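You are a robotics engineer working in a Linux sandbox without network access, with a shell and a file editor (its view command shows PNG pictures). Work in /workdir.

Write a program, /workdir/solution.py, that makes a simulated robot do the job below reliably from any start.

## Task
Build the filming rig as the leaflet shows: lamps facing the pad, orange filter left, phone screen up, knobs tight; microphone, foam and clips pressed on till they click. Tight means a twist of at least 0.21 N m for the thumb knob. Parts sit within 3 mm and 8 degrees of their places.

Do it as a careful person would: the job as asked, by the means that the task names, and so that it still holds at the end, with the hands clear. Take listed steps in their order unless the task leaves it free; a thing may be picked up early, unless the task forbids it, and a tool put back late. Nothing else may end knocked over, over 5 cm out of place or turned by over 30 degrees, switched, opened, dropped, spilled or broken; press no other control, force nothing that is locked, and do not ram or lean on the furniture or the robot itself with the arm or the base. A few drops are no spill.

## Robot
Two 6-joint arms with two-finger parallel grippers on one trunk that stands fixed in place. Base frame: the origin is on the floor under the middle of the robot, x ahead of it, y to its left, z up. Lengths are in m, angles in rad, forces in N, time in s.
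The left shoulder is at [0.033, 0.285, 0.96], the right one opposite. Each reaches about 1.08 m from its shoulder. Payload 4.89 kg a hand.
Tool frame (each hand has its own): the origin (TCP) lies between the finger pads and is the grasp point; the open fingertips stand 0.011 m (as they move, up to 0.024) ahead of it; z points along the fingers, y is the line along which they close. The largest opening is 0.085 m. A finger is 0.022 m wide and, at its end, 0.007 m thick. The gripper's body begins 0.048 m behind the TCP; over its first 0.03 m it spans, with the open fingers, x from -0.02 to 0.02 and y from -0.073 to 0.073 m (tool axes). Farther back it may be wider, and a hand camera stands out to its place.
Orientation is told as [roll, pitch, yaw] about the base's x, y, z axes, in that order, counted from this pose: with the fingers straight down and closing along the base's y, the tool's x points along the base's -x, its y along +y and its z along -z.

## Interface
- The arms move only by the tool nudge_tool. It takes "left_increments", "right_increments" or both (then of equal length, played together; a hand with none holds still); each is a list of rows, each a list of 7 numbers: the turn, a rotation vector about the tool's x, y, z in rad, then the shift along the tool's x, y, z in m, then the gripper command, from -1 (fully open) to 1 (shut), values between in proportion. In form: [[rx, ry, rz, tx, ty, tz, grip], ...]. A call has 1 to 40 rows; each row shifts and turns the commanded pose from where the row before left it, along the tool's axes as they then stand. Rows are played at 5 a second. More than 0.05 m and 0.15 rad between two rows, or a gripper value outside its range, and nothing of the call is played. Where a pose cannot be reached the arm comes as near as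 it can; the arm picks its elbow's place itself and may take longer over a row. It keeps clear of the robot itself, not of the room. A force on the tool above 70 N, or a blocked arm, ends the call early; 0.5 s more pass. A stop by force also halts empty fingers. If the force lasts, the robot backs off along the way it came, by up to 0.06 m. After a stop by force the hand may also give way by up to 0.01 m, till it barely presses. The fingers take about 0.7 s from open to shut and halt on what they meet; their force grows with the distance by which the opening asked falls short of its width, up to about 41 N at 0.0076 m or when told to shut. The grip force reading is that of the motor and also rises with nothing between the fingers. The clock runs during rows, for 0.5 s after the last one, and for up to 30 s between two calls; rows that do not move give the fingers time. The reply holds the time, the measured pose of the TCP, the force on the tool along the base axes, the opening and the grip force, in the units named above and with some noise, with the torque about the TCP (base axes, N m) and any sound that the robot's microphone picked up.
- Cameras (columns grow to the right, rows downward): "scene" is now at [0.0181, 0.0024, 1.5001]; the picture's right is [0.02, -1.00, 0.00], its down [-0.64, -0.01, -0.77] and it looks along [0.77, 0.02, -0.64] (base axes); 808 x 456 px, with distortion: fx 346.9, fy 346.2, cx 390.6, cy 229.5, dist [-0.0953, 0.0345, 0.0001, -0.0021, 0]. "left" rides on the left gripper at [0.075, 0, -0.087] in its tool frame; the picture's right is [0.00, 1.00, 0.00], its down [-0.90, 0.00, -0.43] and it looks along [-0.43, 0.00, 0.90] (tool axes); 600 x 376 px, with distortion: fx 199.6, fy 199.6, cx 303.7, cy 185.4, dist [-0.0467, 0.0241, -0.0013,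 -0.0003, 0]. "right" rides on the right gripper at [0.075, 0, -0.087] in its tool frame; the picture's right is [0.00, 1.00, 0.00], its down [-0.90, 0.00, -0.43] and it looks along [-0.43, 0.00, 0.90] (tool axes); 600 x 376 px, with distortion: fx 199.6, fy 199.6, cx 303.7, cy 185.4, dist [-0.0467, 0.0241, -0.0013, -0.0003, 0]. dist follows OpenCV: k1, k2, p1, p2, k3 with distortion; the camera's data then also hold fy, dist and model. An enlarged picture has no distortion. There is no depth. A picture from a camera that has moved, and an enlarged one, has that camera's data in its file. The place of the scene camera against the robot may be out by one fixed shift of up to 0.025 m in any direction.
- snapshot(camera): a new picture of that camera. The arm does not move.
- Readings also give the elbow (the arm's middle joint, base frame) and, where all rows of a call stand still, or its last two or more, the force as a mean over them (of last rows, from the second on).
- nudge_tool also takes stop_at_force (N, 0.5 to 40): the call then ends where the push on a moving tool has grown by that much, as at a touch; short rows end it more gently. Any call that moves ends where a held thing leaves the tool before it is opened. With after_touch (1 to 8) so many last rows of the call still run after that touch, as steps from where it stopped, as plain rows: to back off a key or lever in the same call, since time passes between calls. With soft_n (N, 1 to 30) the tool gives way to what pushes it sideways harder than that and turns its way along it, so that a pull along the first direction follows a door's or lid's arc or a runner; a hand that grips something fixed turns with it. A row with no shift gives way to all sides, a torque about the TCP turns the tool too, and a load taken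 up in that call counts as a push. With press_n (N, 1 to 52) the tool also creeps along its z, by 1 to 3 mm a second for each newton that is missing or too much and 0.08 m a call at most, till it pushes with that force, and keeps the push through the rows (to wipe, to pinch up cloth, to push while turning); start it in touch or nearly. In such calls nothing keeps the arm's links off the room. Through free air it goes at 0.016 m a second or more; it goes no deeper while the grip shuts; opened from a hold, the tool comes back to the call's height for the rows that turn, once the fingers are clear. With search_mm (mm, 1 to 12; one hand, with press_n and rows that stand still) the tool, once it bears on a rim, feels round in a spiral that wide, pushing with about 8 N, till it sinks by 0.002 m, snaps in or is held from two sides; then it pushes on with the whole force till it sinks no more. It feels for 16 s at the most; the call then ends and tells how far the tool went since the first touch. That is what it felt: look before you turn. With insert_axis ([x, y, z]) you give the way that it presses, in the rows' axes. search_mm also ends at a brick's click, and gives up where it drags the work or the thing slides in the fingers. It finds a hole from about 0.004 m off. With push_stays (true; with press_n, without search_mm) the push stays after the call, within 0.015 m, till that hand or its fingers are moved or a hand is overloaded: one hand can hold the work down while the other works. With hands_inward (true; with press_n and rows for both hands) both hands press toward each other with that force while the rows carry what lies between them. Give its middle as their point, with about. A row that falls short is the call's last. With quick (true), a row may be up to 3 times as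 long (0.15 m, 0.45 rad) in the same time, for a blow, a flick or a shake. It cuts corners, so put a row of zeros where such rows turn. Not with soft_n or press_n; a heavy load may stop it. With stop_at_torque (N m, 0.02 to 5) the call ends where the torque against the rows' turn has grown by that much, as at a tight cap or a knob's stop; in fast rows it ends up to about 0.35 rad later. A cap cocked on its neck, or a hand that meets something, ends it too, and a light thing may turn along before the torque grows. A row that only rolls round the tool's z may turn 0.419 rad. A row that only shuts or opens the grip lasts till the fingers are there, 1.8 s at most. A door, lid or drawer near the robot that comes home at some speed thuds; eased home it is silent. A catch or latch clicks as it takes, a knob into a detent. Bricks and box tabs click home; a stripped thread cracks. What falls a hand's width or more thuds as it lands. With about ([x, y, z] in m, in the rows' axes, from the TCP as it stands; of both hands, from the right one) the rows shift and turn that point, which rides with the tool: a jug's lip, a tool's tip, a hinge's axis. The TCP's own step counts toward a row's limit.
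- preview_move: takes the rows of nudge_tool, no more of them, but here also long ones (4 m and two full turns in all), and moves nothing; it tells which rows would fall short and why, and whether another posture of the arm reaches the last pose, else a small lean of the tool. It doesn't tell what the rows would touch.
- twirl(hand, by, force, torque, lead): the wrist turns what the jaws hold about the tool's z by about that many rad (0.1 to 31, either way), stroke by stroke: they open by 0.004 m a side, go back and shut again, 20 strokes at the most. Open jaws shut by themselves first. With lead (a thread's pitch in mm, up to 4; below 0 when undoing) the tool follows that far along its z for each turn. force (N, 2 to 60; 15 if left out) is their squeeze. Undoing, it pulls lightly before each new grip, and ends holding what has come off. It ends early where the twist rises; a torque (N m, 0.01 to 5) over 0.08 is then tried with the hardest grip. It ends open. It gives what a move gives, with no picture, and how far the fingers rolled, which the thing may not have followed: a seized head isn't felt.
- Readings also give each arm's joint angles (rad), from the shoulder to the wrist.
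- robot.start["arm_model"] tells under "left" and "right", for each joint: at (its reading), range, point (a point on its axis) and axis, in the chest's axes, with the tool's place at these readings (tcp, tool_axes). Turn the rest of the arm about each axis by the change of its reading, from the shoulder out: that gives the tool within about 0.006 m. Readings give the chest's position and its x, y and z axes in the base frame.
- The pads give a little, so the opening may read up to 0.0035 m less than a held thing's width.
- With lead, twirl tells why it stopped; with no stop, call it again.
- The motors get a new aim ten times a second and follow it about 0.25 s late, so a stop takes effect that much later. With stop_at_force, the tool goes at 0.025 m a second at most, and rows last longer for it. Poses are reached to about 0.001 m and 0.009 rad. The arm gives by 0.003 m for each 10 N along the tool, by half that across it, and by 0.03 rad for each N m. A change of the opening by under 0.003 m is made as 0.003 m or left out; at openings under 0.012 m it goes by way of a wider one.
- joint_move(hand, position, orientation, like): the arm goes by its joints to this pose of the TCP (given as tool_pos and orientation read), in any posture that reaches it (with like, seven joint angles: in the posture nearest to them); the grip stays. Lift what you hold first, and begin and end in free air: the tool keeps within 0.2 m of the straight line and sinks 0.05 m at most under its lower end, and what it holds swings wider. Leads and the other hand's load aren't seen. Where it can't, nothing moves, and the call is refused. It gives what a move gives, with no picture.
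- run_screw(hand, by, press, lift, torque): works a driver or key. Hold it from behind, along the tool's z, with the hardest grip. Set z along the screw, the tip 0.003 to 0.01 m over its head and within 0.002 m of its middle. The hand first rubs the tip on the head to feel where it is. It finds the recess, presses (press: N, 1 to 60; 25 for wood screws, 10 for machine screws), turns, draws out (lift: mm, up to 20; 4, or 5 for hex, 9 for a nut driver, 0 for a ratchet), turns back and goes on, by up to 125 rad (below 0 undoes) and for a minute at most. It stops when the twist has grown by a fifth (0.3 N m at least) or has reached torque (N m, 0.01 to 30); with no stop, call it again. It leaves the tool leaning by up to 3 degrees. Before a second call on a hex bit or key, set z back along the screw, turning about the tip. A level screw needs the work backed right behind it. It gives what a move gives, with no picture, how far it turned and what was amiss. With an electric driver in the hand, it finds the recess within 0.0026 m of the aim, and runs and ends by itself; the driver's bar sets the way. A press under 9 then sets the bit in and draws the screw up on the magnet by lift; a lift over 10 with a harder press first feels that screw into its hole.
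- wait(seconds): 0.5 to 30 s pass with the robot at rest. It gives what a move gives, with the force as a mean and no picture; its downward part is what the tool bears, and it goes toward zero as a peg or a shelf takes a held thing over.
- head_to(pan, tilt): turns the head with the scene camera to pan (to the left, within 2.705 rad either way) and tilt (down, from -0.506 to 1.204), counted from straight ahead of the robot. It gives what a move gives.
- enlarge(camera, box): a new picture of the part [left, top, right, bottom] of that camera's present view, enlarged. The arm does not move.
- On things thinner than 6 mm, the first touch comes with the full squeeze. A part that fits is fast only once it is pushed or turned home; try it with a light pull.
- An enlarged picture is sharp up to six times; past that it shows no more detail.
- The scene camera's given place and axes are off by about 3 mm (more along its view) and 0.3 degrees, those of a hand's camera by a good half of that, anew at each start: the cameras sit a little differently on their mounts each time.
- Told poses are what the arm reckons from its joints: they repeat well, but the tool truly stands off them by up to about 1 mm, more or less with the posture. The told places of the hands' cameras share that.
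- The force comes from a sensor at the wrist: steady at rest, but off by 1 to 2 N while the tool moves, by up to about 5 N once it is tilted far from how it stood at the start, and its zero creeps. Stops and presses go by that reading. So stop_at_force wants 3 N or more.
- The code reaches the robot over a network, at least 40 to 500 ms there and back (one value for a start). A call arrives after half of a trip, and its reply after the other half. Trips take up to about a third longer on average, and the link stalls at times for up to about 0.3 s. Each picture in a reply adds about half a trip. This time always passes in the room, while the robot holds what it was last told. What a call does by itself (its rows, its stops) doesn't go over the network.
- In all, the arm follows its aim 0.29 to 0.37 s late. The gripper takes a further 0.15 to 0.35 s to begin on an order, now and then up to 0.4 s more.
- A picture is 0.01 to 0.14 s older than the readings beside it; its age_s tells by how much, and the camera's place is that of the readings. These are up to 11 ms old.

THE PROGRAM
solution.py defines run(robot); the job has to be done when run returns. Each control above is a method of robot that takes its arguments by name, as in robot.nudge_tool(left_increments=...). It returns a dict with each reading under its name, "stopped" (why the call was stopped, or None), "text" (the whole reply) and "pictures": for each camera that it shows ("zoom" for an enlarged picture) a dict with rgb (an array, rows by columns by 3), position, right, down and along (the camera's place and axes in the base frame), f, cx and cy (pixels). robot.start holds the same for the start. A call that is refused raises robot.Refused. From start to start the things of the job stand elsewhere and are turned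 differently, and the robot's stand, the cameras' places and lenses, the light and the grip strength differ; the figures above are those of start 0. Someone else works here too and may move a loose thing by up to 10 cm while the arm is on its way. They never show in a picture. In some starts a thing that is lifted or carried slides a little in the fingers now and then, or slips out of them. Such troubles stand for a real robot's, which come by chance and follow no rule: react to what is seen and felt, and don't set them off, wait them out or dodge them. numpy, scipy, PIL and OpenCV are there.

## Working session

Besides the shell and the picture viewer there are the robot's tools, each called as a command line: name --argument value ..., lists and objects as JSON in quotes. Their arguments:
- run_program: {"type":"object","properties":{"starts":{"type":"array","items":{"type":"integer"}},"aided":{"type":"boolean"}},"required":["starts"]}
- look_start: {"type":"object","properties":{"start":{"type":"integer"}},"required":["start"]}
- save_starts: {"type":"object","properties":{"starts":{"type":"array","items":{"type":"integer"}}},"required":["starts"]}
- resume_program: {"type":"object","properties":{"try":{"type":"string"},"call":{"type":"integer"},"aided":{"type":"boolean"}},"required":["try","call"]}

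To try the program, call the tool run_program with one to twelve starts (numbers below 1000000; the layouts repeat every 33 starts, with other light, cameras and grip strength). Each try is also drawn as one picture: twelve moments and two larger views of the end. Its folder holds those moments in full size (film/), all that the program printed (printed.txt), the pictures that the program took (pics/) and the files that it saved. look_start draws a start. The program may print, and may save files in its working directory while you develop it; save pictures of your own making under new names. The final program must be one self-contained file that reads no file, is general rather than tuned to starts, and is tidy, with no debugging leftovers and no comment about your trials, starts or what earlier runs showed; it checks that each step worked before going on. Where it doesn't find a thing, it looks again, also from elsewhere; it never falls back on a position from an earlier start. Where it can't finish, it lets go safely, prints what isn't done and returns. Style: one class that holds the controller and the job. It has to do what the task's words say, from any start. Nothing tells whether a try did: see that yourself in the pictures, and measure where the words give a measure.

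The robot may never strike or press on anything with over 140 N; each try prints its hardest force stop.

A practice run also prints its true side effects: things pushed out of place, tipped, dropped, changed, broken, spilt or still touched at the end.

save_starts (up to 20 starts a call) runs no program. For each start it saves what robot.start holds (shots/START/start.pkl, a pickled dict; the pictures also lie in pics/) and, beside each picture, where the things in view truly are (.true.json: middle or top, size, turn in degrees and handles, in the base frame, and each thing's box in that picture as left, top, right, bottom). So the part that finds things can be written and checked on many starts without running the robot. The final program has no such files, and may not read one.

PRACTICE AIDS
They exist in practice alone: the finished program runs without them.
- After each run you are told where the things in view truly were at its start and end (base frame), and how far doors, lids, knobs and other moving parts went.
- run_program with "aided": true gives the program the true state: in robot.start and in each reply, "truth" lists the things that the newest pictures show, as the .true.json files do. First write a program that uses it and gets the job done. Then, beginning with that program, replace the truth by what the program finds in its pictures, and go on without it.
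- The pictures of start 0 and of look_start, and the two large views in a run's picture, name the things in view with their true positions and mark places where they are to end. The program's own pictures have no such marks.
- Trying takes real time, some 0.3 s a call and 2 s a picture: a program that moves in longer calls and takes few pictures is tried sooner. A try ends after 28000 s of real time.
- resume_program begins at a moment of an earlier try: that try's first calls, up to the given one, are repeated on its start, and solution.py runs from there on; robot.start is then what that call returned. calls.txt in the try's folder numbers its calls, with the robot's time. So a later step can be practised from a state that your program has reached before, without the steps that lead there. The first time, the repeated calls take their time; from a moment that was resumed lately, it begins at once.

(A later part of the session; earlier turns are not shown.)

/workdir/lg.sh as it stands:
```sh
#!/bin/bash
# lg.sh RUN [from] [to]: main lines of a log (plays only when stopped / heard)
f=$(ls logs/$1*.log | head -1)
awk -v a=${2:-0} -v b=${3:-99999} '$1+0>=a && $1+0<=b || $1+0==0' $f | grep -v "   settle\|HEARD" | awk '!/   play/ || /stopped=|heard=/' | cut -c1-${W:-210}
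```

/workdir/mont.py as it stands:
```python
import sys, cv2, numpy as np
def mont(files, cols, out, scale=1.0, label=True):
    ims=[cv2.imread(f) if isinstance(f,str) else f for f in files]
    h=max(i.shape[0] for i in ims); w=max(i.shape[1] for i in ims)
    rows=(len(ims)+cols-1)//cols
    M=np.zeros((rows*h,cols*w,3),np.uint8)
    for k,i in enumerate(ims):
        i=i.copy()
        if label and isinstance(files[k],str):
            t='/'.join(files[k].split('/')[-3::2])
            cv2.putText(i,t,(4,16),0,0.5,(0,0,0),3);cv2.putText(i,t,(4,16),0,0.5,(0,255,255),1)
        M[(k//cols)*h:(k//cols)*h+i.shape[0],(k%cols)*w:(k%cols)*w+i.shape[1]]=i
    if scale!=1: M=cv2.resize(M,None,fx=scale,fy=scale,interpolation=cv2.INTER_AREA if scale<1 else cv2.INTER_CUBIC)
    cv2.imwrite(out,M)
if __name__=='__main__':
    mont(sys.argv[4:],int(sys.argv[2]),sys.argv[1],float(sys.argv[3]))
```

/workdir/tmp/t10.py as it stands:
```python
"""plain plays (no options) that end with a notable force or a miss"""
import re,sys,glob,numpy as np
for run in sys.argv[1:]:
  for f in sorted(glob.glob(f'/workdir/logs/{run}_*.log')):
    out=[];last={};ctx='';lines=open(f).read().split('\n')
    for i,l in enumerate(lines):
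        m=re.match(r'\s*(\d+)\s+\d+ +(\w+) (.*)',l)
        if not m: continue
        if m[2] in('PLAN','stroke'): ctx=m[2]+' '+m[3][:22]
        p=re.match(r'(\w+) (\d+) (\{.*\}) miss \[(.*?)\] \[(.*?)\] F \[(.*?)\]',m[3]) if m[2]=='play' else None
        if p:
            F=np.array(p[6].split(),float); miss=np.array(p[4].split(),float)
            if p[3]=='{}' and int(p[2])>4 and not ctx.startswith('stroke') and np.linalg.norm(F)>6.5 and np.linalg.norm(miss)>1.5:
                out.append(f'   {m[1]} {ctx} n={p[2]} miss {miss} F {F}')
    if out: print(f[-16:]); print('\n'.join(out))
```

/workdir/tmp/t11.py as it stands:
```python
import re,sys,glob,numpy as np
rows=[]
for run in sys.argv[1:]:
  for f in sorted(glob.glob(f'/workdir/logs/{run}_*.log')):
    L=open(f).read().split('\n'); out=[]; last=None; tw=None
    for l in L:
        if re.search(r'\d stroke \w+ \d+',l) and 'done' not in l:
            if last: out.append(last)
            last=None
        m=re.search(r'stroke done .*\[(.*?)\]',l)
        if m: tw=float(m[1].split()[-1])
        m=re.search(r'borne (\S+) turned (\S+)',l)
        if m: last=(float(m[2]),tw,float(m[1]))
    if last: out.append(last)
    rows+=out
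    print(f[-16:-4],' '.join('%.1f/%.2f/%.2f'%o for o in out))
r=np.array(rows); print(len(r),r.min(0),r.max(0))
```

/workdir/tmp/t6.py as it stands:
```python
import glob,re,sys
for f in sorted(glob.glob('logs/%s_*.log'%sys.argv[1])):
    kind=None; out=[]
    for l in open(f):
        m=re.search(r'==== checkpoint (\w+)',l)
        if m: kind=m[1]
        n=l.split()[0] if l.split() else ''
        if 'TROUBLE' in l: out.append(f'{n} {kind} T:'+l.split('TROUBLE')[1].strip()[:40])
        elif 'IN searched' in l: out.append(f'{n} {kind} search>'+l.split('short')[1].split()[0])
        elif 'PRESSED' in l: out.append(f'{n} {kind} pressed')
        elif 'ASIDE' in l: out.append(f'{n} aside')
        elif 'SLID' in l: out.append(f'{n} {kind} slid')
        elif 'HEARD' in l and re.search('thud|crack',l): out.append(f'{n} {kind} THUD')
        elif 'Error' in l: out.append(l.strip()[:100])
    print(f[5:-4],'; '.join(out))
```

run_program --starts '[202,203,204,205,206,207,208,209,210,211,212,213]'

```text
start 202: the program ran to its end; ended at 1930 s after 817 calls; force stops 0; side effects: none; picture: runs/041_start202/film.png
truly, at the start (base frame, m): rig base middle [0.805, 0.112, 0.76], turned -89.0 degrees; linen stage pad middle [0.882, 0.421, 0.754], turned -86.0 degrees; shoe lamp middle [0.597, 0.323, 0.76], turned 113.0 degrees; lamp battery middle [0.78, 0.277, 0.767], turned -74.0 degrees; orange lamp filter middle [0.76, 0.4, 0.774], turned -88.0 degrees; rig upright middle [0.917, 0.32, 0.834], turned -88.0 degrees; shoe lamp middle [0.694, -0.075, 0.772], turned 31.0 degrees; lamp battery middle [0.745, -0.104, 0.767], turned -33.0 degrees; blue lamp filter middle [0.745, -0.18, 0.774], turned -90.0 degrees; rig upright middle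 [0.9, -0.095, 0.834], turned -90.0 degrees; phone bridge middle [0.768, 0.476, 0.76], turned -166.0 degrees; phone middle [0.73, -0.285, 0.76], turned 0.0 degrees; microphone middle [0.89, -0.285, 0.792], turned -90.0 degrees; foam windshield middle [0.947, -0.055, 0.761], turned 155.0 degrees; thumb knob middle [0.766, 0.35, 0.757], turned 152.0 degrees; phone clip middle [0.858, 0.303, 0.757], turned 147.0 degrees
truly, at the end (base frame, m): rig base middle [0.805, 0.112, 0.76], turned -89.0 degrees; linen stage pad middle [0.795, 0.112, 0.756], turned -89.0 degrees; shoe lamp middle [0.753, 0.196, 0.774], turned -91.0 degrees; lamp battery middle [0.754, 0.202, 0.794], turned -90.0 degrees; orange lamp filter middle [0.754, 0.184, 0.788], turned 89.0 degrees; rig upright middle [0.833, 0.222, 0.836], turned -90.0 degrees; shoe lamp middle [0.757, 0.026, 0.774], turned 91.0 degrees; lamp battery middle [0.757, 0.02, 0.794], turned 91.0 degrees; blue lamp filter middle [0.757, 0.039, 0.788], turned -89.0 degrees; rig upright middle [0.837, 0.003, 0.836], turned 90.0 degrees; phone bridge middle [0.835, 0.112, 0.906], turned 91.0 degrees; phone middle [0.836, 0.112, 0.912], turned 91.0 degrees; microphone middle [0.87, 0.058, 0.794], turned -59.0 degrees; foam windshield middle [0.87, 0.058, 0.837], turned 117.0 degrees; thumb knob middle [0.833, 0.222, 0.917], turned -43.0 degrees; phone clip middle [0.835, 0.152, 0.913], turned -89.0 degrees
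The rig is built.

start 203: the program ran to its end; ended at 2068 s after 818 calls; force stops 0; side effects: none; picture: runs/041_start203/film.png
truly, at the start (base frame, m): rig base middle [0.838, 0.083, 0.76], turned 165.0 degrees; linen stage pad middle [0.915, 0.439, 0.754], turned -87.0 degrees; shoe lamp middle [0.708, 0.37, 0.772], turned 68.0 degrees; lamp battery middle [0.993, 0.518, 0.759], turned 1.0 degrees; orange lamp filter middle [0.793, 0.421, 0.774], turned -89.0 degrees; rig upright middle [0.948, 0.338, 0.834], turned -89.0 degrees; shoe lamp middle [0.677, -0.152, 0.772], turned 10.0 degrees; lamp battery middle [0.879, -0.302, 0.767], turned 100.0 degrees; blue lamp filter middle [0.795, -0.18, 0.774], turned -90.0 degrees; rig upright middle [0.95, -0.095, 0.834], turned -90.0 degrees; phone bridge middle [0.756, 0.507, 0.761], turned -166.0 degrees; phone middle [0.78, -0.285, 0.76], turned 0.0 degrees; microphone middle [0.94, -0.285, 0.792], turned -90.0 degrees; foam windshield middle [0.983, -0.269, 0.765], turned 144.0 degrees; thumb knob middle [0.791, 0.322, 0.757], turned 50.0 degrees; phone clip middle [0.907, 0.333, 0.757], turned -176.0 degrees
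truly, at the end (base frame, m): rig base middle [0.838, 0.083, 0.76], turned 165.0 degrees; linen stage pad middle [0.841, 0.093, 0.756], turned -15.0 degrees; shoe lamp middle [0.768, 0.153, 0.774], turned -15.0 degrees; lamp battery middle [0.938, 0.108, 0.794], turned -15.0 degrees; orange lamp filter middle [0.921, 0.113, 0.788], turned 165.0 degrees; rig upright middle [0.724, 0.082, 0.836], turned -16.0 degrees; shoe lamp middle [0.932, 0.11, 0.774], turned 165.0 degrees; lamp battery middle [0.763, 0.154, 0.794], turned 165.0 degrees; blue lamp filter middle [0.78, 0.15, 0.788], turned 165.0 degrees; rig upright middle [0.937, 0.026, 0.836], turned -106.0 degrees; phone bridge middle [0.831, 0.055, 0.906], turned 165.0 degrees; phone middle [0.83, 0.055, 0.912], turned -15.0 degrees; microphone middle [0.768, 0.035, 0.794], turned 75.0 degrees; foam windshield middle [0.768, 0.035, 0.837], turned -113.0 degrees; thumb knob middle [0.724, 0.082, 0.917], turned 17.0 degrees; phone clip middle [0.792, 0.065, 0.913], turned 165.0 degrees
The rig is built.

start 204: the program ran to its end; ended at 2280 s after 862 calls; force stops 0; side effects: none; picture: runs/041_start204/film.png
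truly, at the start (base frame, m): rig base middle [0.797, 0.046, 0.76], turned -90.0 degrees; linen stage pad middle [0.871, 0.364, 0.754], turned -86.0 degrees; shoe lamp middle [0.697, 0.292, 0.772], turned 83.0 degrees; lamp battery middle [0.632, 0.278, 0.767], turned -124.0 degrees; orange lamp filter middle [0.748, 0.343, 0.774], turned -88.0 degrees; rig upright middle [0.906, 0.263, 0.834], turned -88.0 degrees; shoe lamp middle [0.626, -0.152, 0.772], turned -69.0 degrees; lamp battery middle [0.655, -0.417, 0.753], turned 9.0 degrees; blue lamp filter middle [0.745, -0.23, 0.774], turned -90.0 degrees; rig upright middle [0.9, -0.145, 0.834], turned -90.0 degrees; phone bridge middle [0.928, 0.452, 0.759], turned -21.0 degrees; phone middle [0.73, -0.335, 0.76], turned 0.0 degrees; microphone middle [0.89, -0.335, 0.792], turned -90.0 degrees; foam windshield middle [0.972, -0.368, 0.755], turned 96.0 degrees; thumb knob middle [0.764, 0.292, 0.757], turned -36.0 degrees; phone clip middle [0.669, 0.362, 0.757], turned 85.0 degrees
truly, at the end (base frame, m): rig base middle [0.797, 0.046, 0.76], turned -90.0 degrees; linen stage pad middle [0.786, 0.046, 0.756], turned 90.0 degrees; shoe lamp middle [0.746, 0.13, 0.774], turned -90.0 degrees; lamp battery middle [0.747, 0.136, 0.794], turned -90.0 degrees; orange lamp filter middle [0.746, 0.118, 0.788], turned 90.0 degrees; rig upright middle [0.826, 0.156, 0.836], turned -91.0 degrees; shoe lamp middle [0.747, -0.039, 0.774], turned 90.0 degrees; lamp battery middle [0.748, -0.046, 0.794], turned 90.0 degrees; blue lamp filter middle [0.748, -0.027, 0.788], turned -90.0 degrees; rig upright middle [0.827, -0.064, 0.836], turned -91.0 degrees; phone bridge middle [0.827, 0.046, 0.906], turned -89.0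 degrees; phone middle [0.827, 0.046, 0.912], turned -89.0 degrees; microphone middle [0.861, -0.009, 0.794], turned 169.0 degrees; foam windshield middle [0.861, -0.009, 0.837], turned 55.0 degrees; thumb knob middle [0.826, 0.156, 0.917], turned 138.0 degrees; phone clip middle [0.826, 0.086, 0.913], turned -89.0 degrees
The rig is built.

start 205: the program ran to its end; ended at 1901 s after 812 calls; force stops 0; side effects: none; picture: runs/041_start205/film.png
truly, at the start (base frame, m): rig base middle [0.781, -0.012, 0.76], turned -169.0 degrees; linen stage pad middle [0.869, 0.326, 0.754], turned -91.0 degrees; shoe lamp middle [0.61, 0.166, 0.76], turned 128.0 degrees; lamp battery middle [0.729, 0.147, 0.753], turned -176.0 degrees; orange lamp filter middle [0.756, 0.314, 0.774], turned -87.0 degrees; rig upright middle [0.915, 0.236, 0.834], turned -87.0 degrees; shoe lamp middle [0.587, -0.224, 0.756], turned 18.0 degrees; lamp battery middle [0.851, -0.459, 0.745], turned 95.0 degrees; blue lamp filter middle [0.745, -0.28, 0.774], turned -90.0 degrees; rig upright middle [0.9, -0.195, 0.834], turned -90.0 degrees; phone bridge middle [0.864, 0.425, 0.754], turned -4.0 degrees; phone middle [0.73, -0.385, 0.76], turned 0.0 degrees; microphone middle [0.89, -0.385, 0.792], turned -90.0 degrees; foam windshield middle [0.881, -0.335, 0.765], turned -29.0 degrees; thumb knob middle [0.665, 0.262, 0.757], turned 150.0 degrees; phone clip middle [0.788, 0.224, 0.757], turned -133.0 degrees
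truly, at the end (base frame, m): rig base middle [0.781, -0.012, 0.76], turned -169.0 degrees; linen stage pad middle [0.779, -0.002, 0.756], turned 11.0 degrees; shoe lamp middle [0.855, 0.053, 0.774], turned -169.0 degrees; lamp battery middle [0.682, 0.019, 0.794], turned -169.0 degrees; orange lamp filter middle [0.844, 0.051, 0.788], turned 11.0 degrees; rig upright middle [0.679, -0.062, 0.836], turned 100.0 degrees; shoe lamp middle [0.689, 0.021, 0.774], turned 11.0 degrees; lamp battery middle [0.862, 0.055, 0.794], turned -169.0 degrees; blue lamp filter middle [0.7, 0.023, 0.788], turned -169.0 degrees; rig upright middle [0.895, -0.02, 0.836], turned -170.0 degrees; phone bridge middle [0.787, -0.041, 0.906], turned -169.0 degrees; phone middle [0.787, -0.04, 0.912], turned 11.0 degrees; microphone middle [0.739, -0.085, 0.794], turned 103.0 degrees; foam windshield middle [0.739, -0.085, 0.837], turned 155.0 degrees; thumb knob middle [0.894, -0.02, 0.917], turned 54.0 degrees; phone clip middle [0.748, -0.048, 0.913], turned 11.0 degrees
The rig is built.

start 206: the program ran to its end; ended at 1785 s after 761 calls; force stops 0; side effects: none; picture: runs/041_start206/film.png
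truly, at the start (base frame, m): rig base middle [0.762, 0.102, 0.76], turned 23.0 degrees; linen stage pad middle [0.878, 0.406, 0.754], turned -92.0 degrees; shoe lamp middle [0.646, 0.347, 0.772], turned 153.0 degrees; lamp battery middle [0.616, 0.428, 0.759], turned -108.0 degrees; orange lamp filter middle [0.755, 0.398, 0.774], turned -94.0 degrees; rig upright middle [0.903, 0.302, 0.834], turned -94.0 degrees; shoe lamp middle [0.643, -0.12, 0.772], turned 59.0 degrees; lamp battery middle [0.883, -0.235, 0.767], turned -100.0 degrees; blue lamp filter middle [0.745, -0.18, 0.774], turned -90.0 degrees; rig upright middle [0.9, -0.095, 0.834], turned -90.0 degrees; phone bridge middle [0.817, 0.513, 0.764], turned 8.0 degrees; phone middle [0.73, -0.285, 0.76], turned 0.0 degrees; microphone middle [0.89, -0.285, 0.792], turned -90.0 degrees; foam windshield middle [0.641, -0.064, 0.765], turned -84.0 degrees; thumb knob middle [0.735, 0.313, 0.757], turned 8.0 degrees; phone clip middle [0.844, 0.306, 0.757], turned -147.0 degrees
truly, at the end (base frame, m): rig base middle [0.762, 0.102, 0.76], turned 23.0 degrees; linen stage pad middle [0.767, 0.093, 0.756], turned -157.0 degrees; shoe lamp middle [0.86, 0.09, 0.774], turned -157.0 degrees; lamp battery middle [0.866, 0.093, 0.794], turned 23.0 degrees; orange lamp filter middle [0.715, 0.028, 0.788], turned -157.0 degrees; rig upright middle [0.851, 0.173, 0.836], turned -68.0 degrees; shoe lamp middle [0.704, 0.023, 0.774], turned 23.0 degrees; lamp battery middle [0.699, 0.021, 0.794], turned -157.0 degrees; blue lamp filter middle [0.849, 0.085, 0.788], turned 23.0 degrees; rig upright middle [0.65, 0.086, 0.836], turned -158.0 degrees; phone bridge middle [0.75, 0.13, 0.906], turned 24.0 degrees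; phone middle [0.75, 0.13, 0.912], turned -156.0 degrees; microphone middle [0.788, 0.183, 0.794], turned -18.0 degrees; foam windshield middle [0.788, 0.183, 0.837], turned -19.0 degrees; thumb knob middle [0.851, 0.173, 0.917], turned 2.0 degrees; phone clip middle [0.787, 0.146, 0.913], turned -156.0 degrees
The rig is built.

start 207: the program ran to its end; ended at 2155 s after 780 calls; force stops 0; side effects: none; picture: runs/041_start207/film.png
truly, at the start (base frame, m): rig base middle [0.805, 0.058, 0.76], turned 86.0 degrees; linen stage pad middle [0.87, 0.385, 0.754], turned -83.0 degrees; shoe lamp middle [0.642, 0.307, 0.772], turned 8.0 degrees; lamp battery middle [0.653, 0.197, 0.745], turned 17.0 degrees; orange lamp filter middle [0.749, 0.358, 0.774], turned -85.0 degrees; rig upright middle [0.91, 0.286, 0.834], turned -85.0 degrees; shoe lamp middle [0.625, -0.175, 0.772], turned 140.0 degrees; lamp battery middle [0.83, -0.367, 0.767], turned 176.0 degrees; blue lamp filter middle [0.745, -0.23, 0.774], turned -90.0 degrees; rig upright middle [0.9, -0.145, 0.834], turned -90.0 degrees; phone bridge middle [0.774, 0.474, 0.764], turned 5.0 degrees; phone middle [0.73, -0.335, 0.76], turned 0.0 degrees; microphone middle [0.89, -0.335, 0.792], turned -90.0 degrees; foam windshield middle [0.949, -0.364, 0.761], turned -52.0 degrees; thumb knob middle [0.747, 0.269, 0.757], turned 132.0 degrees; phone clip middle [0.838, 0.295, 0.757], turned 86.0 degrees
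truly, at the end (base frame, m): rig base middle [0.805, 0.059, 0.76], turned 86.0 degrees; linen stage pad middle [0.815, 0.058, 0.756], turned -94.0 degrees; shoe lamp middle [0.861, 0.14, 0.774], turned -94.0 degrees; lamp battery middle [0.861, 0.146, 0.794], turned 86.0 degrees; orange lamp filter middle [0.85, -0.018, 0.788], turned -94.0 degrees; rig upright middle [0.783, 0.17, 0.836], turned -5.0 degrees; shoe lamp middle [0.849, -0.03, 0.774], turned 86.0 degrees; lamp battery middle [0.849, -0.036, 0.794], turned -94.0 degrees; blue lamp filter middle [0.86, 0.128, 0.788], turned 86.0 degrees; rig upright middle [0.768, -0.049, 0.836], turned -95.0 degrees; phone bridge middle [0.776, 0.06, 0.906], turned 86.0 degrees; phone middle [0.776, 0.06, 0.912], turned -94.0 degrees; microphone middle [0.745, 0.118, 0.794], turned -24.0 degrees; foam windshield middle [0.745, 0.118, 0.837], turned 53.0 degrees; thumb knob middle [0.783, 0.17, 0.917], turned 148.0 degrees; phone clip middle [0.779, 0.1, 0.913], turned -94.0 degrees
The rig is built.

start 208: the program ran to its end; ended at 1770 s after 761 calls; force stops 0; side effects: none; picture: runs/041_start208/film.png
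truly, at the start (base frame, m): rig base middle [0.758, 0.077, 0.76], turned 24.0 degrees; linen stage pad middle [0.868, 0.367, 0.754], turned -88.0 degrees; shoe lamp middle [0.702, 0.285, 0.772], turned -117.0 degrees; lamp battery middle [0.667, 0.37, 0.767], turned 33.0 degrees; orange lamp filter middle [0.745, 0.35, 0.774], turned -90.0 degrees; rig upright middle [0.9, 0.265, 0.834], turned -90.0 degrees; shoe lamp middle [0.595, -0.066, 0.76], turned -142.0 degrees; lamp battery middle [0.681, -0.189, 0.767], turned -69.0 degrees; blue lamp filter middle [0.745, -0.23, 0.774], turned -90.0 degrees; rig upright middle [0.9, -0.145, 0.834], turned -90.0 degrees; phone bridge middle [0.78, 0.464, 0.764], turned 0.0 degrees; phone middle [0.73, -0.335, 0.76], turned 0.0 degrees; microphone middle [0.89, -0.335, 0.792], turned -90.0 degrees; foam windshield middle [0.942, -0.102, 0.761], turned -102.0 degrees; thumb knob middle [0.765, 0.263, 0.757], turned -57.0 degrees; phone clip middle [0.836, 0.268, 0.757], turned 38.0 degrees
truly, at the end (base frame, m): rig base middle [0.758, 0.077, 0.76], turned 24.0 degrees; linen stage pad middle [0.762, 0.068, 0.756], turned -157.0 degrees; shoe lamp middle [0.855, 0.065, 0.774], turned -156.0 degrees; lamp battery middle [0.861, 0.068, 0.794], turned -157.0 degrees; orange lamp filter middle [0.711, 0.002, 0.788], turned -156.0 degrees; rig upright middle [0.846, 0.148, 0.836], turned -68.0 degrees; shoe lamp middle [0.7, -0.003, 0.774], turned 24.0 degrees; lamp battery middle [0.695, -0.006, 0.794], turned -156.0 degrees; blue lamp filter middle [0.844, 0.06, 0.788], turned -156.0 degrees; rig upright middle [0.646, 0.06, 0.836], turned -67.0 degrees; phone bridge middle [0.747, 0.103, 0.906], turned 24.0 degrees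; phone middle [0.746, 0.103, 0.912], turned 23.0 degrees; microphone middle [0.783, 0.157, 0.794], turned -7.0 degrees; foam windshield middle [0.783, 0.157, 0.837], turned 13.0 degrees; thumb knob middle [0.846, 0.148, 0.917], turned -69.0 degrees; phone clip middle [0.783, 0.12, 0.913], turned -156.0 degrees
The rig is built.

start 209: the program ran to its end; ended at 1844 s after 785 calls; force stops 0; side effects: none; picture: runs/041_start209/film.png
truly, at the start (base frame, m): rig base middle [0.758, 0.042, 0.76], turned 9.0 degrees; linen stage pad middle [0.87, 0.382, 0.754], turned -85.0 degrees; shoe lamp middle [0.62, 0.167, 0.756], turned 56.0 degrees; lamp battery middle [0.686, 0.196, 0.745], turned -162.0 degrees; orange lamp filter middle [0.748, 0.359, 0.774], turned -87.0 degrees; rig upright middle [0.907, 0.282, 0.834], turned -87.0 degrees; shoe lamp middle [0.69, -0.177, 0.772], turned 93.0 degrees; lamp battery middle [0.614, -0.395, 0.759], turned -29.0 degrees; blue lamp filter middle [0.745, -0.23, 0.774], turned -90.0 degrees; rig upright middle [0.9, -0.145, 0.834], turned -90.0 degrees; phone bridge middle [0.839, 0.464, 0.761], turned -10.0 degrees; phone middle [0.73, -0.335, 0.76], turned 0.0 degrees; microphone middle [0.89, -0.335, 0.792], turned -90.0 degrees; foam windshield middle [0.843, -0.373, 0.765], turned 172.0 degrees; thumb knob middle [0.771, 0.252, 0.757], turned -142.0 degrees; phone clip middle [0.857, 0.263, 0.753], turned -154.0 degrees
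truly, at the end (base frame, m): rig base middle [0.758, 0.042, 0.76], turned 9.0 degrees; linen stage pad middle [0.76, 0.032, 0.756], turned -171.0 degrees; shoe lamp middle [0.85, 0.006, 0.774], turned -172.0 degrees; lamp battery middle [0.856, 0.007, 0.794], turned -171.0 degrees; orange lamp filter middle [0.694, -0.019, 0.788], turned -171.0 degrees; rig upright middle [0.862, 0.089, 0.836], turned -172.0 degrees; shoe lamp middle [0.682, -0.021, 0.774], turned 9.0 degrees; lamp battery middle [0.676, -0.022, 0.794], turned 10.0 degrees; blue lamp filter middle [0.838, 0.004, 0.788], turned -172.0 degrees; rig upright middle [0.645, 0.054, 0.836], turned 8.0 degrees; phone bridge middle [0.753, 0.072, 0.906], turned -171.0 degrees; phone middle [0.753, 0.072, 0.912], turned 9.0 degrees; microphone middle [0.802, 0.114, 0.794], turned -121.0 degrees; foam windshield middle [0.802, 0.114, 0.837], turned 26.0 degrees; thumb knob middle [0.862, 0.089, 0.917], turned 178.0 degrees; phone clip middle [0.793, 0.078, 0.913], turned -171.0 degrees
The rig is built.

start 210: the program ran to its end; ended at 2170 s after 830 calls; force stops 0; side effects: none; picture: runs/041_start210/film.png
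truly, at the start (base frame, m): rig base middle [0.822, 0.008, 0.76], turned 3.0 degrees; linen stage pad middle [0.935, 0.308, 0.754], turned -86.0 degrees; shoe lamp middle [0.749, 0.188, 0.772], turned 172.0 degrees; lamp battery middle [0.911, 0.23, 0.767], turned -17.0 degrees; orange lamp filter middle [0.812, 0.287, 0.774], turned -88.0 degrees; rig upright middle [0.97, 0.208, 0.834], turned -88.0 degrees; shoe lamp middle [0.689, -0.203, 0.772], turned -143.0 degrees; lamp battery middle [0.94, -0.176, 0.767], turned -87.0 degrees; blue lamp filter middle [0.79, -0.279, 0.774], turned -99.0 degrees; rig upright middle [0.956, -0.218, 0.834], turned -99.0 degrees; phone bridge middle [0.807, 0.391, 0.761], turned -21.0 degrees; phone middle [0.759, -0.38, 0.76], turned -9.0 degrees; microphone middle [0.917, -0.404, 0.792], turned -99.0 degrees; foam windshield middle [0.922, -0.264, 0.765], turned -106.0 degrees; thumb knob middle [0.828, 0.182, 0.757], turned -119.0 degrees; phone clip middle [0.906, 0.174, 0.757], turned 94.0 degrees
truly, at the end (base frame, m): rig base middle [0.822, 0.008, 0.76], turned 3.0 degrees; linen stage pad middle [0.823, -0.002, 0.756], turned -177.0 degrees; shoe lamp middle [0.91, -0.037, 0.774], turned -177.0 degrees; lamp battery middle [0.917, -0.036, 0.794], turned 3.0 degrees; orange lamp filter middle [0.752, -0.046, 0.788], turned -177.0 degrees; rig upright middle [0.93, 0.044, 0.836], turned -88.0 degrees; shoe lamp middle [0.74, -0.047, 0.774], turned 3.0 degrees; lamp battery middle [0.734, -0.047, 0.794], turned -177.0 degrees; blue lamp filter middle [0.898, -0.037, 0.788], turned -177.0 degrees; rig upright middle [0.711, 0.031, 0.836], turned -178.0 degrees; phone bridge middle [0.82, 0.038, 0.906], turned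 -176.0 degrees; phone middle [0.82, 0.038, 0.912], turned 4.0 degrees; microphone middle [0.873, 0.075, 0.794], turned 34.0 degrees; foam windshield middle [0.873, 0.075, 0.837], turned -93.0 degrees; thumb knob middle [0.93, 0.044, 0.917], turned 47.0 degrees; phone clip middle [0.86, 0.04, 0.913], turned -176.0 degrees
The rig is built.

start 211: the program ran to its end; ended at 1757 s after 766 calls; force stops 0; side effects: none; picture: runs/041_start211/film.png
truly, at the start (base frame, m): rig base middle [0.787, -0.034, 0.76], turned -156.0 degrees; linen stage pad middle [0.881, 0.272, 0.754], turned -89.0 degrees; shoe lamp middle [0.663, 0.213, 0.772], turned 48.0 degrees; lamp battery middle [0.904, 0.133, 0.767], turned -130.0 degrees; orange lamp filter middle [0.757, 0.258, 0.774], turned -91.0 degrees; rig upright middle [0.911, 0.169, 0.834], turned -91.0 degrees; shoe lamp middle [0.674, -0.215, 0.772], turned -48.0 degrees; lamp battery middle [0.881, -0.307, 0.767], turned -103.0 degrees; blue lamp filter middle [0.747, -0.315, 0.774], turned -94.0 degrees; rig upright middle [0.907, -0.24, 0.834], turned -94.0 degrees; phone bridge middle [0.708, 0.387, 0.754], turned 36.0 degrees; phone middle [0.726, -0.419, 0.76], turned -4.0 degrees; microphone middle [0.885, -0.429, 0.792], turned -94.0 degrees; foam windshield middle [0.872, -0.473, 0.765], turned 8.0 degrees; thumb knob middle [0.763, 0.198, 0.757], turned -1.0 degrees; phone clip middle [0.831, 0.175, 0.757], turned -1.0 degrees
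truly, at the end (base frame, m): rig base middle [0.787, -0.034, 0.76], turned -156.0 degrees; linen stage pad middle [0.784, -0.025, 0.756], turned 24.0 degrees; shoe lamp middle [0.844, 0.046, 0.774], turned -156.0 degrees; lamp battery middle [0.85, 0.048, 0.794], turned -156.0 degrees; orange lamp filter middle [0.833, 0.041, 0.788], turned 24.0 degrees; rig upright middle [0.7, -0.107, 0.836], turned -157.0 degrees; shoe lamp middle [0.69, -0.024, 0.774], turned 25.0 degrees; lamp battery middle [0.684, -0.026, 0.794], turned -155.0 degrees; blue lamp filter middle [0.7, -0.019, 0.788], turned -155.0 degrees; rig upright middle [0.9, -0.016, 0.836], turned -67.0 degrees; phone bridge middle [0.799, -0.061, 0.906], turned 24.0 degrees; phone middle [0.799, -0.061, 0.912], turned 24.0 degrees; microphone middle [0.764, -0.115, 0.794], turned 115.0 degrees; foam windshield middle [0.764, -0.115, 0.837], turned -150.0 degrees; thumb knob middle [0.9, -0.016, 0.917], turned -67.0 degrees; phone clip middle [0.763, -0.078, 0.913], turned 25.0 degrees
The rig is built.

start 212: the program ran to its end; ended at 1911 s after 790 calls; force stops 0; side effects: none; picture: runs/041_start212/film.png
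truly, at the start (base frame, m): rig base middle [0.846, 0.062, 0.76], turned -89.0 degrees; linen stage pad middle [0.93, 0.359, 0.754], turned -89.0 degrees; shoe lamp middle [0.736, 0.289, 0.772], turned -99.0 degrees; lamp battery middle [0.658, 0.35, 0.745], turned 128.0 degrees; orange lamp filter middle [0.806, 0.345, 0.774], turned -91.0 degrees; rig upright middle [0.959, 0.257, 0.834], turned -91.0 degrees; shoe lamp middle [0.679, -0.202, 0.772], turned 115.0 degrees; lamp battery middle [0.897, -0.416, 0.745], turned 75.0 degrees; blue lamp filter middle [0.795, -0.23, 0.774], turned -90.0 degrees; rig upright middle [0.95, -0.145, 0.834], turned -90.0 degrees; phone bridge middle [0.876, 0.438, 0.761], turned 4.0 degrees; phone middle [0.78, -0.335, 0.76], turned 0.0 degrees; microphone middle [0.94, -0.335, 0.792], turned -90.0 degrees; foam windshield middle [0.943, -0.189, 0.765], turned -173.0 degrees; thumb knob middle [0.874, 0.272, 0.757], turned 71.0 degrees; phone clip middle [0.667, 0.256, 0.748], turned -10.0 degrees
truly, at the end (base frame, m): rig base middle [0.846, 0.062, 0.76], turned -89.0 degrees; linen stage pad middle [0.836, 0.062, 0.756], turned -89.0 degrees; shoe lamp middle [0.795, 0.146, 0.774], turned -89.0 degrees; lamp battery middle [0.796, 0.153, 0.794], turned -89.0 degrees; orange lamp filter middle [0.795, 0.134, 0.788], turned 91.0 degrees; rig upright middle [0.874, 0.172, 0.836], turned 180.0 degrees; shoe lamp middle [0.797, -0.024, 0.774], turned 91.0 degrees; lamp battery middle [0.797, -0.03, 0.794], turned -90.0 degrees; blue lamp filter middle [0.797, -0.012, 0.788], turned -89.0 degrees; rig upright middle [0.877, -0.047, 0.836], turned -90.0 degrees; phone bridge middle [0.876, 0.062, 0.906], turned 91.0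 degrees; phone middle [0.876, 0.062, 0.912], turned -89.0 degrees; microphone middle [0.911, 0.008, 0.794], turned -139.0 degrees; foam windshield middle [0.911, 0.008, 0.837], turned 143.0 degrees; thumb knob middle [0.874, 0.172, 0.917], turned 2.0 degrees; phone clip middle [0.877, 0.022, 0.913], turned -89.0 degrees
The rig is built.

start 213: the program ran to its end; ended at 1911 s after 791 calls; force stops 0; side effects: none; picture: runs/041_start213/film.png
truly, at the start (base frame, m): rig base middle [0.798, 0.137, 0.76], turned 175.0 degrees; linen stage pad middle [0.862, 0.456, 0.754], turned -84.0 degrees; shoe lamp middle [0.648, 0.325, 0.772], turned 147.0 degrees; lamp battery middle [0.635, 0.435, 0.767], turned 135.0 degrees; orange lamp filter middle [0.74, 0.431, 0.774], turned -86.0 degrees; rig upright middle [0.9, 0.356, 0.834], turned -86.0 degrees; shoe lamp middle [0.67, -0.128, 0.772], turned 121.0 degrees; lamp battery middle [0.76, -0.096, 0.767], turned -83.0 degrees; blue lamp filter middle [0.76, -0.141, 0.774], turned -87.0 degrees; rig upright middle [0.91, -0.047, 0.834], turned -87.0 degrees; phone bridge middle [0.705, 0.538, 0.754], turned -173.0 degrees; phone middle [0.751, -0.246, 0.76], turned 3.0 degrees; microphone middle [0.911, -0.237, 0.792], turned -87.0 degrees; foam windshield middle [0.676, -0.057, 0.765], turned 135.0 degrees; thumb knob middle [0.734, 0.342, 0.757], turned 34.0 degrees; phone clip middle [0.807, 0.331, 0.753], turned -18.0 degrees
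truly, at the end (base frame, m): rig base middle [0.798, 0.137, 0.76], turned 175.0 degrees; linen stage pad middle [0.799, 0.147, 0.756], turned -5.0 degrees; shoe lamp middle [0.717, 0.194, 0.774], turned -5.0 degrees; lamp battery middle [0.711, 0.194, 0.794], turned -5.0 degrees; orange lamp filter middle [0.874, 0.18, 0.788], turned 175.0 degrees; rig upright middle [0.904, 0.097, 0.836], turned -7.0 degrees; shoe lamp middle [0.886, 0.179, 0.774], turned 175.0 degrees; lamp battery middle [0.893, 0.179, 0.794], turned -5.0 degrees; blue lamp filter middle [0.729, 0.193, 0.788], turned 175.0 degrees; rig upright middle [0.686, 0.116, 0.836], turned -6.0 degrees; phone bridge middle [0.796, 0.107, 0.906], turned 175.0 degrees; phone middle [0.795, 0.107, 0.912], turned 175.0 degrees; microphone middle [0.737, 0.078, 0.794], turned 76.0 degrees; foam windshield middle [0.737, 0.078, 0.837], turned -66.0 degrees; thumb knob middle [0.686, 0.116, 0.917], turned 6.0 degrees; phone clip middle [0.836, 0.104, 0.913], turned -5.0 degrees
The rig is built.
```

```bash
cd /workdir && export OMP_NUM_THREADS=1 PYTHONPATH=.:$PYTHONPATH && cp tmp/final_040.py solution.py && wc -l solution.py && python tmp/t6.py 041; python tmp/t10.py 041; python tmp/t11.py 041
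```

```text
2219 solution.py
041_start202 116 foam slid; 144 foam slid; 199 lamp slid; 382 upright slid; 388 upright slid; 394 upright slid; 400 upright slid; 716 phone slid; 749 clip slid; 787 clip slid
041_start203 
041_start204 86 microphone slid; 140 foam slid; 183 lamp slid; 281 battery search>-0.8; 289 lamp pressed; 346 orange slid; 352 orange slid; 456 bridge THUD; 457 bridge T:it slipped out of the fingers; 497 bridge T:no grip serves; 797 clip slid
041_start205 400 bridge slid
041_start206 657 phone T:it has to be gripped anew
041_start207 116 foam slid; 118 foam slid; 124 foam slid; 126 foam slid; 134 foam slid; 139 foam search>-0.7
041_start208 82 microphone slid; 298 orange slid; 306 orange slid
041_start209 186 lamp slid; 192 lamp T:it has to be gripped anew; 212 lamp slid; 359 orange slid; 452 bridge slid
041_start210 299 orange slid; 305 orange slid
041_start211 
041_start212 
041_start213 150 lamp slid
041_start202.log
   117 PLAN microphone 0.23 right  n=23 miss [ 0.3 -0.1  7. ] F [-0.1 -0.6 11.1]
041_start202 38.2/0.32/0.32 38.2/0.32/0.30
041_start203 38.2/0.35/0.34 38.2/0.42/0.41
041_start204 38.2/0.36/0.36 38.2/0.40/0.39
041_start205 38.2/0.35/0.36 38.6/0.32/0.33
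041_start206 38.4/0.33/0.32 38.3/0.35/0.35
041_start207 38.2/0.32/0.31 38.5/0.33/0.32
041_start208 38.2/0.32/0.29 38.4/0.34/0.33
041_start209 38.3/0.33/0.31 38.4/0.33/0.32
041_start210 38.2/0.35/0.34 38.3/0.35/0.35
041_start211 38.2/0.35/0.35 38.3/0.34/0.35
041_start212 38.2/0.32/0.29 38.0/0.36/0.36
041_start213 38.4/0.37/0.36 38.3/0.34/0.33
24 [38.05  0.32  0.29] [38.62  0.42  0.41]
```

```bash
cd /workdir && awk '$1+0>=106 && $1+0<=160' logs/041_start202.log | grep -v "told\|settle" | awk '!/   play/ || /stopped=|heard=/ || $1==117' | cut -c1-170; echo; W=170 ./lg.sh 041_start202 372 412 | grep -v "told\|peek"; echo; W=170 ./lg.sh 041_start207 104 150 | grep -v "told\|peek"; echo; W=170 ./lg.sh 041_start204 440 530 | grep -v "told\|peek\|recheck\|shares"
```

```text
 108   268 inspect upright support 0.95 of [0.95 0.95] [0.71 0.71] d [ 2.1 -0.8  0.7] r [ 0.2  0.1 -0.4] at [900. -96. 834.] up [-0.  0.  1.] low 748.6
 111   276 pick upright right gap 39.7 support 0.95 d [ 0.1 -0.7  0. ] r [-0.2  0.   0.1]
 116   286 hold [0.85 0.74 0.76 0.85 0.78 0.83 0.82] d [0.8 0.3 4.1] r [-0.2  0.5  0.1] open 19.9 1 SLID
 117   292    play right 23 {} miss [ 0.3 -0.1  7. ] [-0.6 -0.2  0.1] F [-0.1 -0.6 11.1] open 19.9 
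 118   292 hold [0.77 0.67 0.68 0.63 0.74 0.73 0.74] d [-0.2 -0.4  0. ] r [ 0.4  0.1 -0.1] open 19.9 2 
 120   295    play right 27 {'stop_at_force': 4} miss [ 1.   0.2 22. ] [-0.2 -0.4  0.1] F [ 1.1 -0.5  0.6] open 19.9 stopped=stopped in row 7 (right hand): FORCE
 120   295 PUT off [ 0.3  2.1 19. ] r [ 0.4 -0.2  0.1] F [ 1.1 -0.5  0.6]
 126   308 inspect foam support 0.99 of [0.99 0.99] [0.99 0.99] d [ 0.1 -0.6 -0.4] r [-0.6  0.3  0.2] at [947. -57. 761.] up [-0.28 -0.2   0.94] low 740.1
 126   308 PLAN foam 0.72 right True tilt [ 9.93 29.99] w 30.00
 129   318 pick foam right gap 50.0 support 0.95 d [0.8 0.5 0. ] r [-0.  0.  0.]
 133   328    play right 1 {} miss [-0.1 -0.3  1.2] [ 0.2  0.2 -0.2] F [-1.2 -1.4  2.7] open 25.6 stopped=stopped in row 1 (right hand): the held thing left the tool; the
 136   332 hold [0.91 0.85 0.88 0.67 0.77 0.78 0.92] d [1.4 0.1 0.8] r [-0.  -0.2  0. ] open 25.6 1 
 140   338   peek spread 0.36
 140   338 host microphone 2 support 0.96 d [ 0.47 -0.01  0.08] r [-0.12 -0.05  0.  ] lean [-0.07  0.05]
 142   341 hold [0.88 0.79 0.8  0.65 0.84 0.88 0.71] d [ 0.2  0.1 -0.2] r [-0.1  0.2  0.1] open 25.6 4 
 144   344 hold [0.88 0.66 0.76 0.63 0.88 0.72 0.81] d [-0.4  0.   0.8] r [-0.1  0.   0.1] open 29.3 5 SLID
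 151   360    HEARD ['heard: snap']
 151   360    play right 27 {'stop_at_force': 6} miss [1.  0.1 7.5] [ 0.1 -0.1 -0. ] F [ 0.8 -0.5 -0.4] open 29.3 stopped=stopped in row 23 (right hand): FORCE heard=snap
 151   360 IN short -0.5 off [ 0.6  0.8 -0.5] r [ 0.1  0.  -0. ] F [ 0.8 -0.5 -0.4]
 154   363 RESULT foam 1 0.96 [-0.06  0.09  0.05] 0.1 deg
 154   363 ==== checkpoint lamp real 509 cpu 87 MB 362
 158   370 inspect lamp support 0.98 of [0.98 0.98] [0.84 0.83] d [ 0.   0.5 -0.3] r [-0.4 -0.2 -0.4] at [695. -76. 772.] up [-0.   -0.01  1.  ] low 747.9
 158   370 PLAN right lamp 0.08 left True tilt [0.48 0.06] w 39.70

   0     0 ==== checkpoint base real 26 cpu 7 MB 187
 373   835 inspect upright support 0.92 of [0.73 0.92] [0.38 0.69] d [ -3.9   0.4 -18.2] r [-0.4  0.5 89.5] at [ 848. -409.  827.] up [ 0. -0.  1.] low 740.7
 373   835 PLAN right upright 0.17 right True tilt [14.87 14.7 ] w 19.70
 376   840 pick upright right gap 39.7 support 0.89 d [0.2 0.2 0. ] r [-0.  -0.1  0. ]
 382   852 hold [0.95 0.88 0.9  0.94 0.94 0.95 0.89] d [-1.4 -0.3  4.8] r [ 0.6  1.7 -0. ] open 19.9 1 SLID
 386   860 host base 2 support 0.83 d [-1.18 -1.62 -0.5 ] r [-0.18  0.25 -0.17] lean [0.12 0.48]
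 388   862 hold [0.93 0.86 0.92 0.88 0.9  0.92 0.93] d [ 1.4  0.  -0.3] r [-0.1  0.8  0. ] open 19.9 4 SLID
 392   866 host base 2 support 0.98 d [ 0.39  0.07 -0.26] r [-0.08  0.05 -0.02] lean [0.17 0.56]
 394   868 hold [0.95 0.88 0.91 0.95 0.87 0.92 0.91] d [ 0.  -0.1  2.7] r [0.1 1.6 0.1] open 19.9 4 SLID
 398   873 host base 2 support 0.99 d [ 0.05  0.   -0.11] r [-0.01  0.05  0.  ] lean [0.22 0.57]
 400   875 hold [0.93 0.86 0.86 0.76 0.92 0.93 0.82] d [-0.2  0.2 -6. ] r [-0.4 -3.7  0. ] open 19.9 4 SLID
 406   891    play right 36 {'stop_at_force': 6} miss [0.4 0.3 6.7] [-0.1  0.1 -0.2] F [-0.7 -0.2  0.9] open 19.9 stopped=stopped in row 33 (right hand): FORCE
 406   891 IN short -1.3 off [-0.   0.1 -1.3] r [-0.1 -0.1 -0.2] F [-0.7 -0.2  0.9]
 409   895 RESULT right upright 1 0.89 [ 0.03 -0.2  -0.66] 0.7 deg
 409   895 ==== checkpoint bridge real 849 cpu 122 MB 362

   0     0 ==== checkpoint base real 18 cpu 8 MB 187
 110   314 hold [0.91 0.85 0.89 0.69 0.91 0.95 0.79] d [-0.2 -0.1 -0. ] r [ 0.   0.1 -0. ] open 25.6 1 
 114   326 host microphone 2 support 0.96 d [-0.11 -0.17 -0.07] r [-0.15  0.03  0.02] lean [-0.09  0.13]
 116   330 hold [0.96 0.88 0.89 0.7  0.96 0.79 0.77] d [-0.3 -0.   0.7] r [ 0.1 -0.  -0.1] open 25.6 4 SLID
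 118   332 hold [1.   0.75 0.77 0.36 1.   0.98 0.83] d [ 0.8  0.  -1.1] r [-0.5 -2.7  0. ] open 29.5 2 SLID
 122   339 host microphone 2 support 0.96 d [-0.14  0.57 -0.42] r [ 0.01  0.05 -0.01] lean [-0.04  0.12]
 124   343 hold [0.91 0.82 0.91 0.6  0.93 0.92 0.88] d [ 0.1  0.1 -0.2] r [-0.1  0.3  0. ] open 29.5 4 SLID
 126   345 hold [0.97 0.85 0.83 0.73 0.97 0.87 0.73] d [-0.9  0.   1. ] r [0.2 2.2 0. ] open 29.5 2 SLID
 130   353 host microphone 2 support 0.96 d [ 0.08 -0.35  0.35] r [-0.08 -0.04  0.01] lean [-0.08  0.2 ]
 132   356 hold [0.93 0.89 0.87 0.61 0.95 0.83 0.71] d [ 0.1 -0.  -0.3] r [ 0.   0.3 -0. ] open 29.5 4 
 134   358 hold [0.98 0.84 0.85 0.63 0.73 0.98 0.9 ] d [-0.2  0.   0.5] r [ 0.1 -0.4 -0. ] open 29.5 5 SLID
 138   368    play right 27 {'stop_at_force': 6} miss [-0.1  0.4 22. ] [ 0.2  0.3 -0.1] F [0.4 3.3 0.5] open 29.5 stopped=stopped in row 12 (right hand): FORCE
 138   368 IN short 14.0 off [ 0.5  0.1 14. ] r [ 0.3 -0.3 -0.1] F [0.4 3.3 0.5]
 139   372    play right 1 {'press_n': 10, 'search_mm': 3, 'insert_axis': [0.49711721320096125, 0.0024517718880293143, 0.8676799324370245]} miss [ -0.3   0.9 -14.7] [0.3 
 139   372 IN searched short -0.7 off [ 1.   0.1 -0.7] r [ 0.  -0.3  0. ] F [-0.1  4.8  2.7]
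 142   376 RESULT foam 1 1.00 [-0.04  0.29 -0.65] 0.1 deg
 142   376 ==== checkpoint lamp real 452 cpu 61 MB 363
 147   394 inspect lamp support 0.98 of [0.96 0.98] [0.83 0.87] d [ 0.2 -0.2  0.1] r [-0.5 -0.2  0.8] at [642. 307. 773.] up [ 0.   -0.01  1.  ] low 747.9
 147   394 PLAN right lamp 0.08 left True tilt [0.56 0.12] w 39.70
 150   401 pick lamp left gap 59.7 support 0.99 d [ 0.2  0.1 -0. ] r [ 0.2  0.1 -0.3]

   0     0 ==== checkpoint base real 17 cpu 7 MB 187
 442  1066 host upright 2 support 0.88 d [ 0.21 -0.96 -0.53] r [ 0.06  0.22 -0.03] lean [-0.03  0.08]
 446  1073 host upright 2 support 0.92 d [-0.33 -0.14  0.28] r [ 0.1  -0.08  0.11] lean [-0.05  0.04]
 450  1086 pick bridge left gap 82.8 support 0.92 d [-0.3  0.3 -0. ] r [-0.  -0.1  0.1]
 455  1098 hold [0.89 0.81 0.81 0.77 0.81 0.69 0.61] d [-0.3 -0.1 -0.1] r [ 0.  -0.1 -0. ] open 62.6 1 
 456  1101    play left 25 {} miss [ 92.7 405.  -39.4] [  -4.5    5.2 -111.8] F [-0.3  0.6 -0.1] open 0.0 stopped=stopped in row 6 (left hand): the held thing left the to
 457  1103 TROUBLE it slipped out of the fingers 
 457  1103 ==== checkpoint bridge real 933 cpu 109 MB 363
 489  1178 rig [0.71 0.69] d [-0.  -0.9 -0.4] r [-0.1  0.2 -0.5]
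 493  1208 base 0.77 d [-0.1  0.8  0. ] r [-0.   0.   0.1] at [796.  46. 761.] up [-0.  0.  1.] low 740.4
 493  1208 RESULT pad 2 0.97 [-0.35 -0.08  1.51] 0.1 deg
 493  1208 RESULT microphone 2 0.97 [ 0.18 -0.06 -0.29] 0.6 deg
 493  1208 RESULT foam 2 1.00 [-0.5   0.17  0.08] 0.1 deg
 493  1208 RESULT left lamp 2 0.80 [ 0.36 -0.08 -0.2 ] 0.2 deg
 493  1208 RESULT right lamp 2 0.71 [ 0.47 -0.18  0.84] 0.3 deg
 493  1208 RESULT left battery 2 0.86 [ 0.11 -0.52  0.8 ] 0.1 deg
 493  1208 RESULT right battery 2 0.94 [0.24 0.76 0.28] 0.1 deg
 493  1208 RESULT orange filter 2 0.90 [0.05 0.27 0.18] 0.1 deg
 493  1208 RESULT blue filter 2 0.71 [0.41 0.38 0.46] 0.9 deg
 493  1208 RESULT left upright 2 0.90 [ 0.59  0.31 -0.18] 0.2 deg
 493  1208 RESULT right upright 2 0.90 [0.45 0.49 0.01] 0.4 deg
 493  1208 stock bridge at [922. 453. 754.] up [ 0. -0.  1.] low 748.0 
 497  1223 inspect bridge support 0.89 of [0.85 0.85 0.89 0.84] [0.79 0.8  0.83 0.79] d [-0.9  0.1 -3.8] r [167.  -66.    0.3] at [921. 453. 750.] up [-0.   -0.01 -1.  ] 
 497  1223 TROUBLE no grip serves 
 497  1223 ==== checkpoint bridge real 1012 cpu 142 MB 370
 501  1237 inspect bridge support 0.91 of [0.89 0.91 0.88 0.91] [0.83 0.84 0.81 0.84] d [0.2 0.3 3.3] r [ -65.9 -167.1    0.3] at [921. 453. 754.] up [-0.  0.  1.] low 74
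 501  1237 PLAN bridge 1.46 left True tilt [0.29 0.24] w 62.80
 505  1246 host upright 2 support 0.91 d [ 0.09 -0.21 -0.36] r [-0.07  0.15  0.  ] lean [ 0.08 -0.11]
 509  1252 host upright 2 support 0.92 d [ 0.36 -0.61 -0.28] r [ 0.03  0.07 -0.02] lean [-0.    0.02]
 512  1261 pick bridge left gap 82.8 support 0.89 d [ 0.3 -0.3  0.2] r [-0.1 -0.2 -0.1]
 517  1272 hold [0.9  0.84 0.83 0.8  0.82 0.83 0.74] d [-0.3  0.1 -0.4] r [ 0.  -0.2 -0.3] open 63.3 1 
 519  1278 hold [0.82 0.72 0.71 0.67 0.72 0.62 0.67] d [ 0.   0.  -0.2] r [ 0.  -0.2 -0.1] open 63.3 2 
 521  1280 hold [0.83 0.73 0.75 0.68 0.59 0.66 0.71] d [ 0. -0. -0.] r [ 0.  -0.1  0. ] open 63.3 3 
 529  1301    play left 30 {'stop_at_force': 6} miss [ 0.9 -0.5  7.5] [-0.2 -0.   0.1] F [-0.2  1.2  0.7] open 63.3 stopped=stopped in row 26 (left hand): FORCE
 529  1301 IN short -0.5 off [ 0.5  0.9 -0.5] r [ 0.  -0.2  0.1] F [-0.2  1.2  0.7]
```

```bash
cd /workdir && export OMP_NUM_THREADS=1 PYTHONPATH=.:$PYTHONPATH; o=runs/041_start202/ov; python mont.py tmp/m.png 3 0.72 $o/0116_hold0.jpg $o/0118_hold0.jpg $o/0382_hold0.jpg $o/0388_hold0.jpg $o/0394_hold0.jpg $o/0400_hold0.jpg; sed -n '/^def wander/,/^def /p' src/*.py | head -30
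```

```text
def wander(shape, T, views, frame, spread):
    """The likeliest poses of a part that may have shifted and turned from that pose, by about that spread in the frame's axes."""
    random, best = np.random.default_rng(2), T[None]
    for scales, tries, count in (([0.25, 1], 400 * np.count_nonzero(spread), 12), ([0.25], 120, 6), ([0.08], 120, 3)):
        moves = random.normal(size=(tries * len(best), 6)) * spread * random.choice(scales, (tries * len(best), 6))
        motions = np.tile(np.eye(4), (len(moves), 1, 1))
        motions[:, :3, :3], motions[:, :3, 3] = rot(moves[:, 3:]), moves[:, :3]
        trial = np.concatenate([best, frame @ motions @ inv(frame) @ np.repeat(best, tries, 0)])
        best = distinct(shape, trial, worth(shape, trial, views, 120), count, 3 * MM)
    return best


def all_ups(kind):
```

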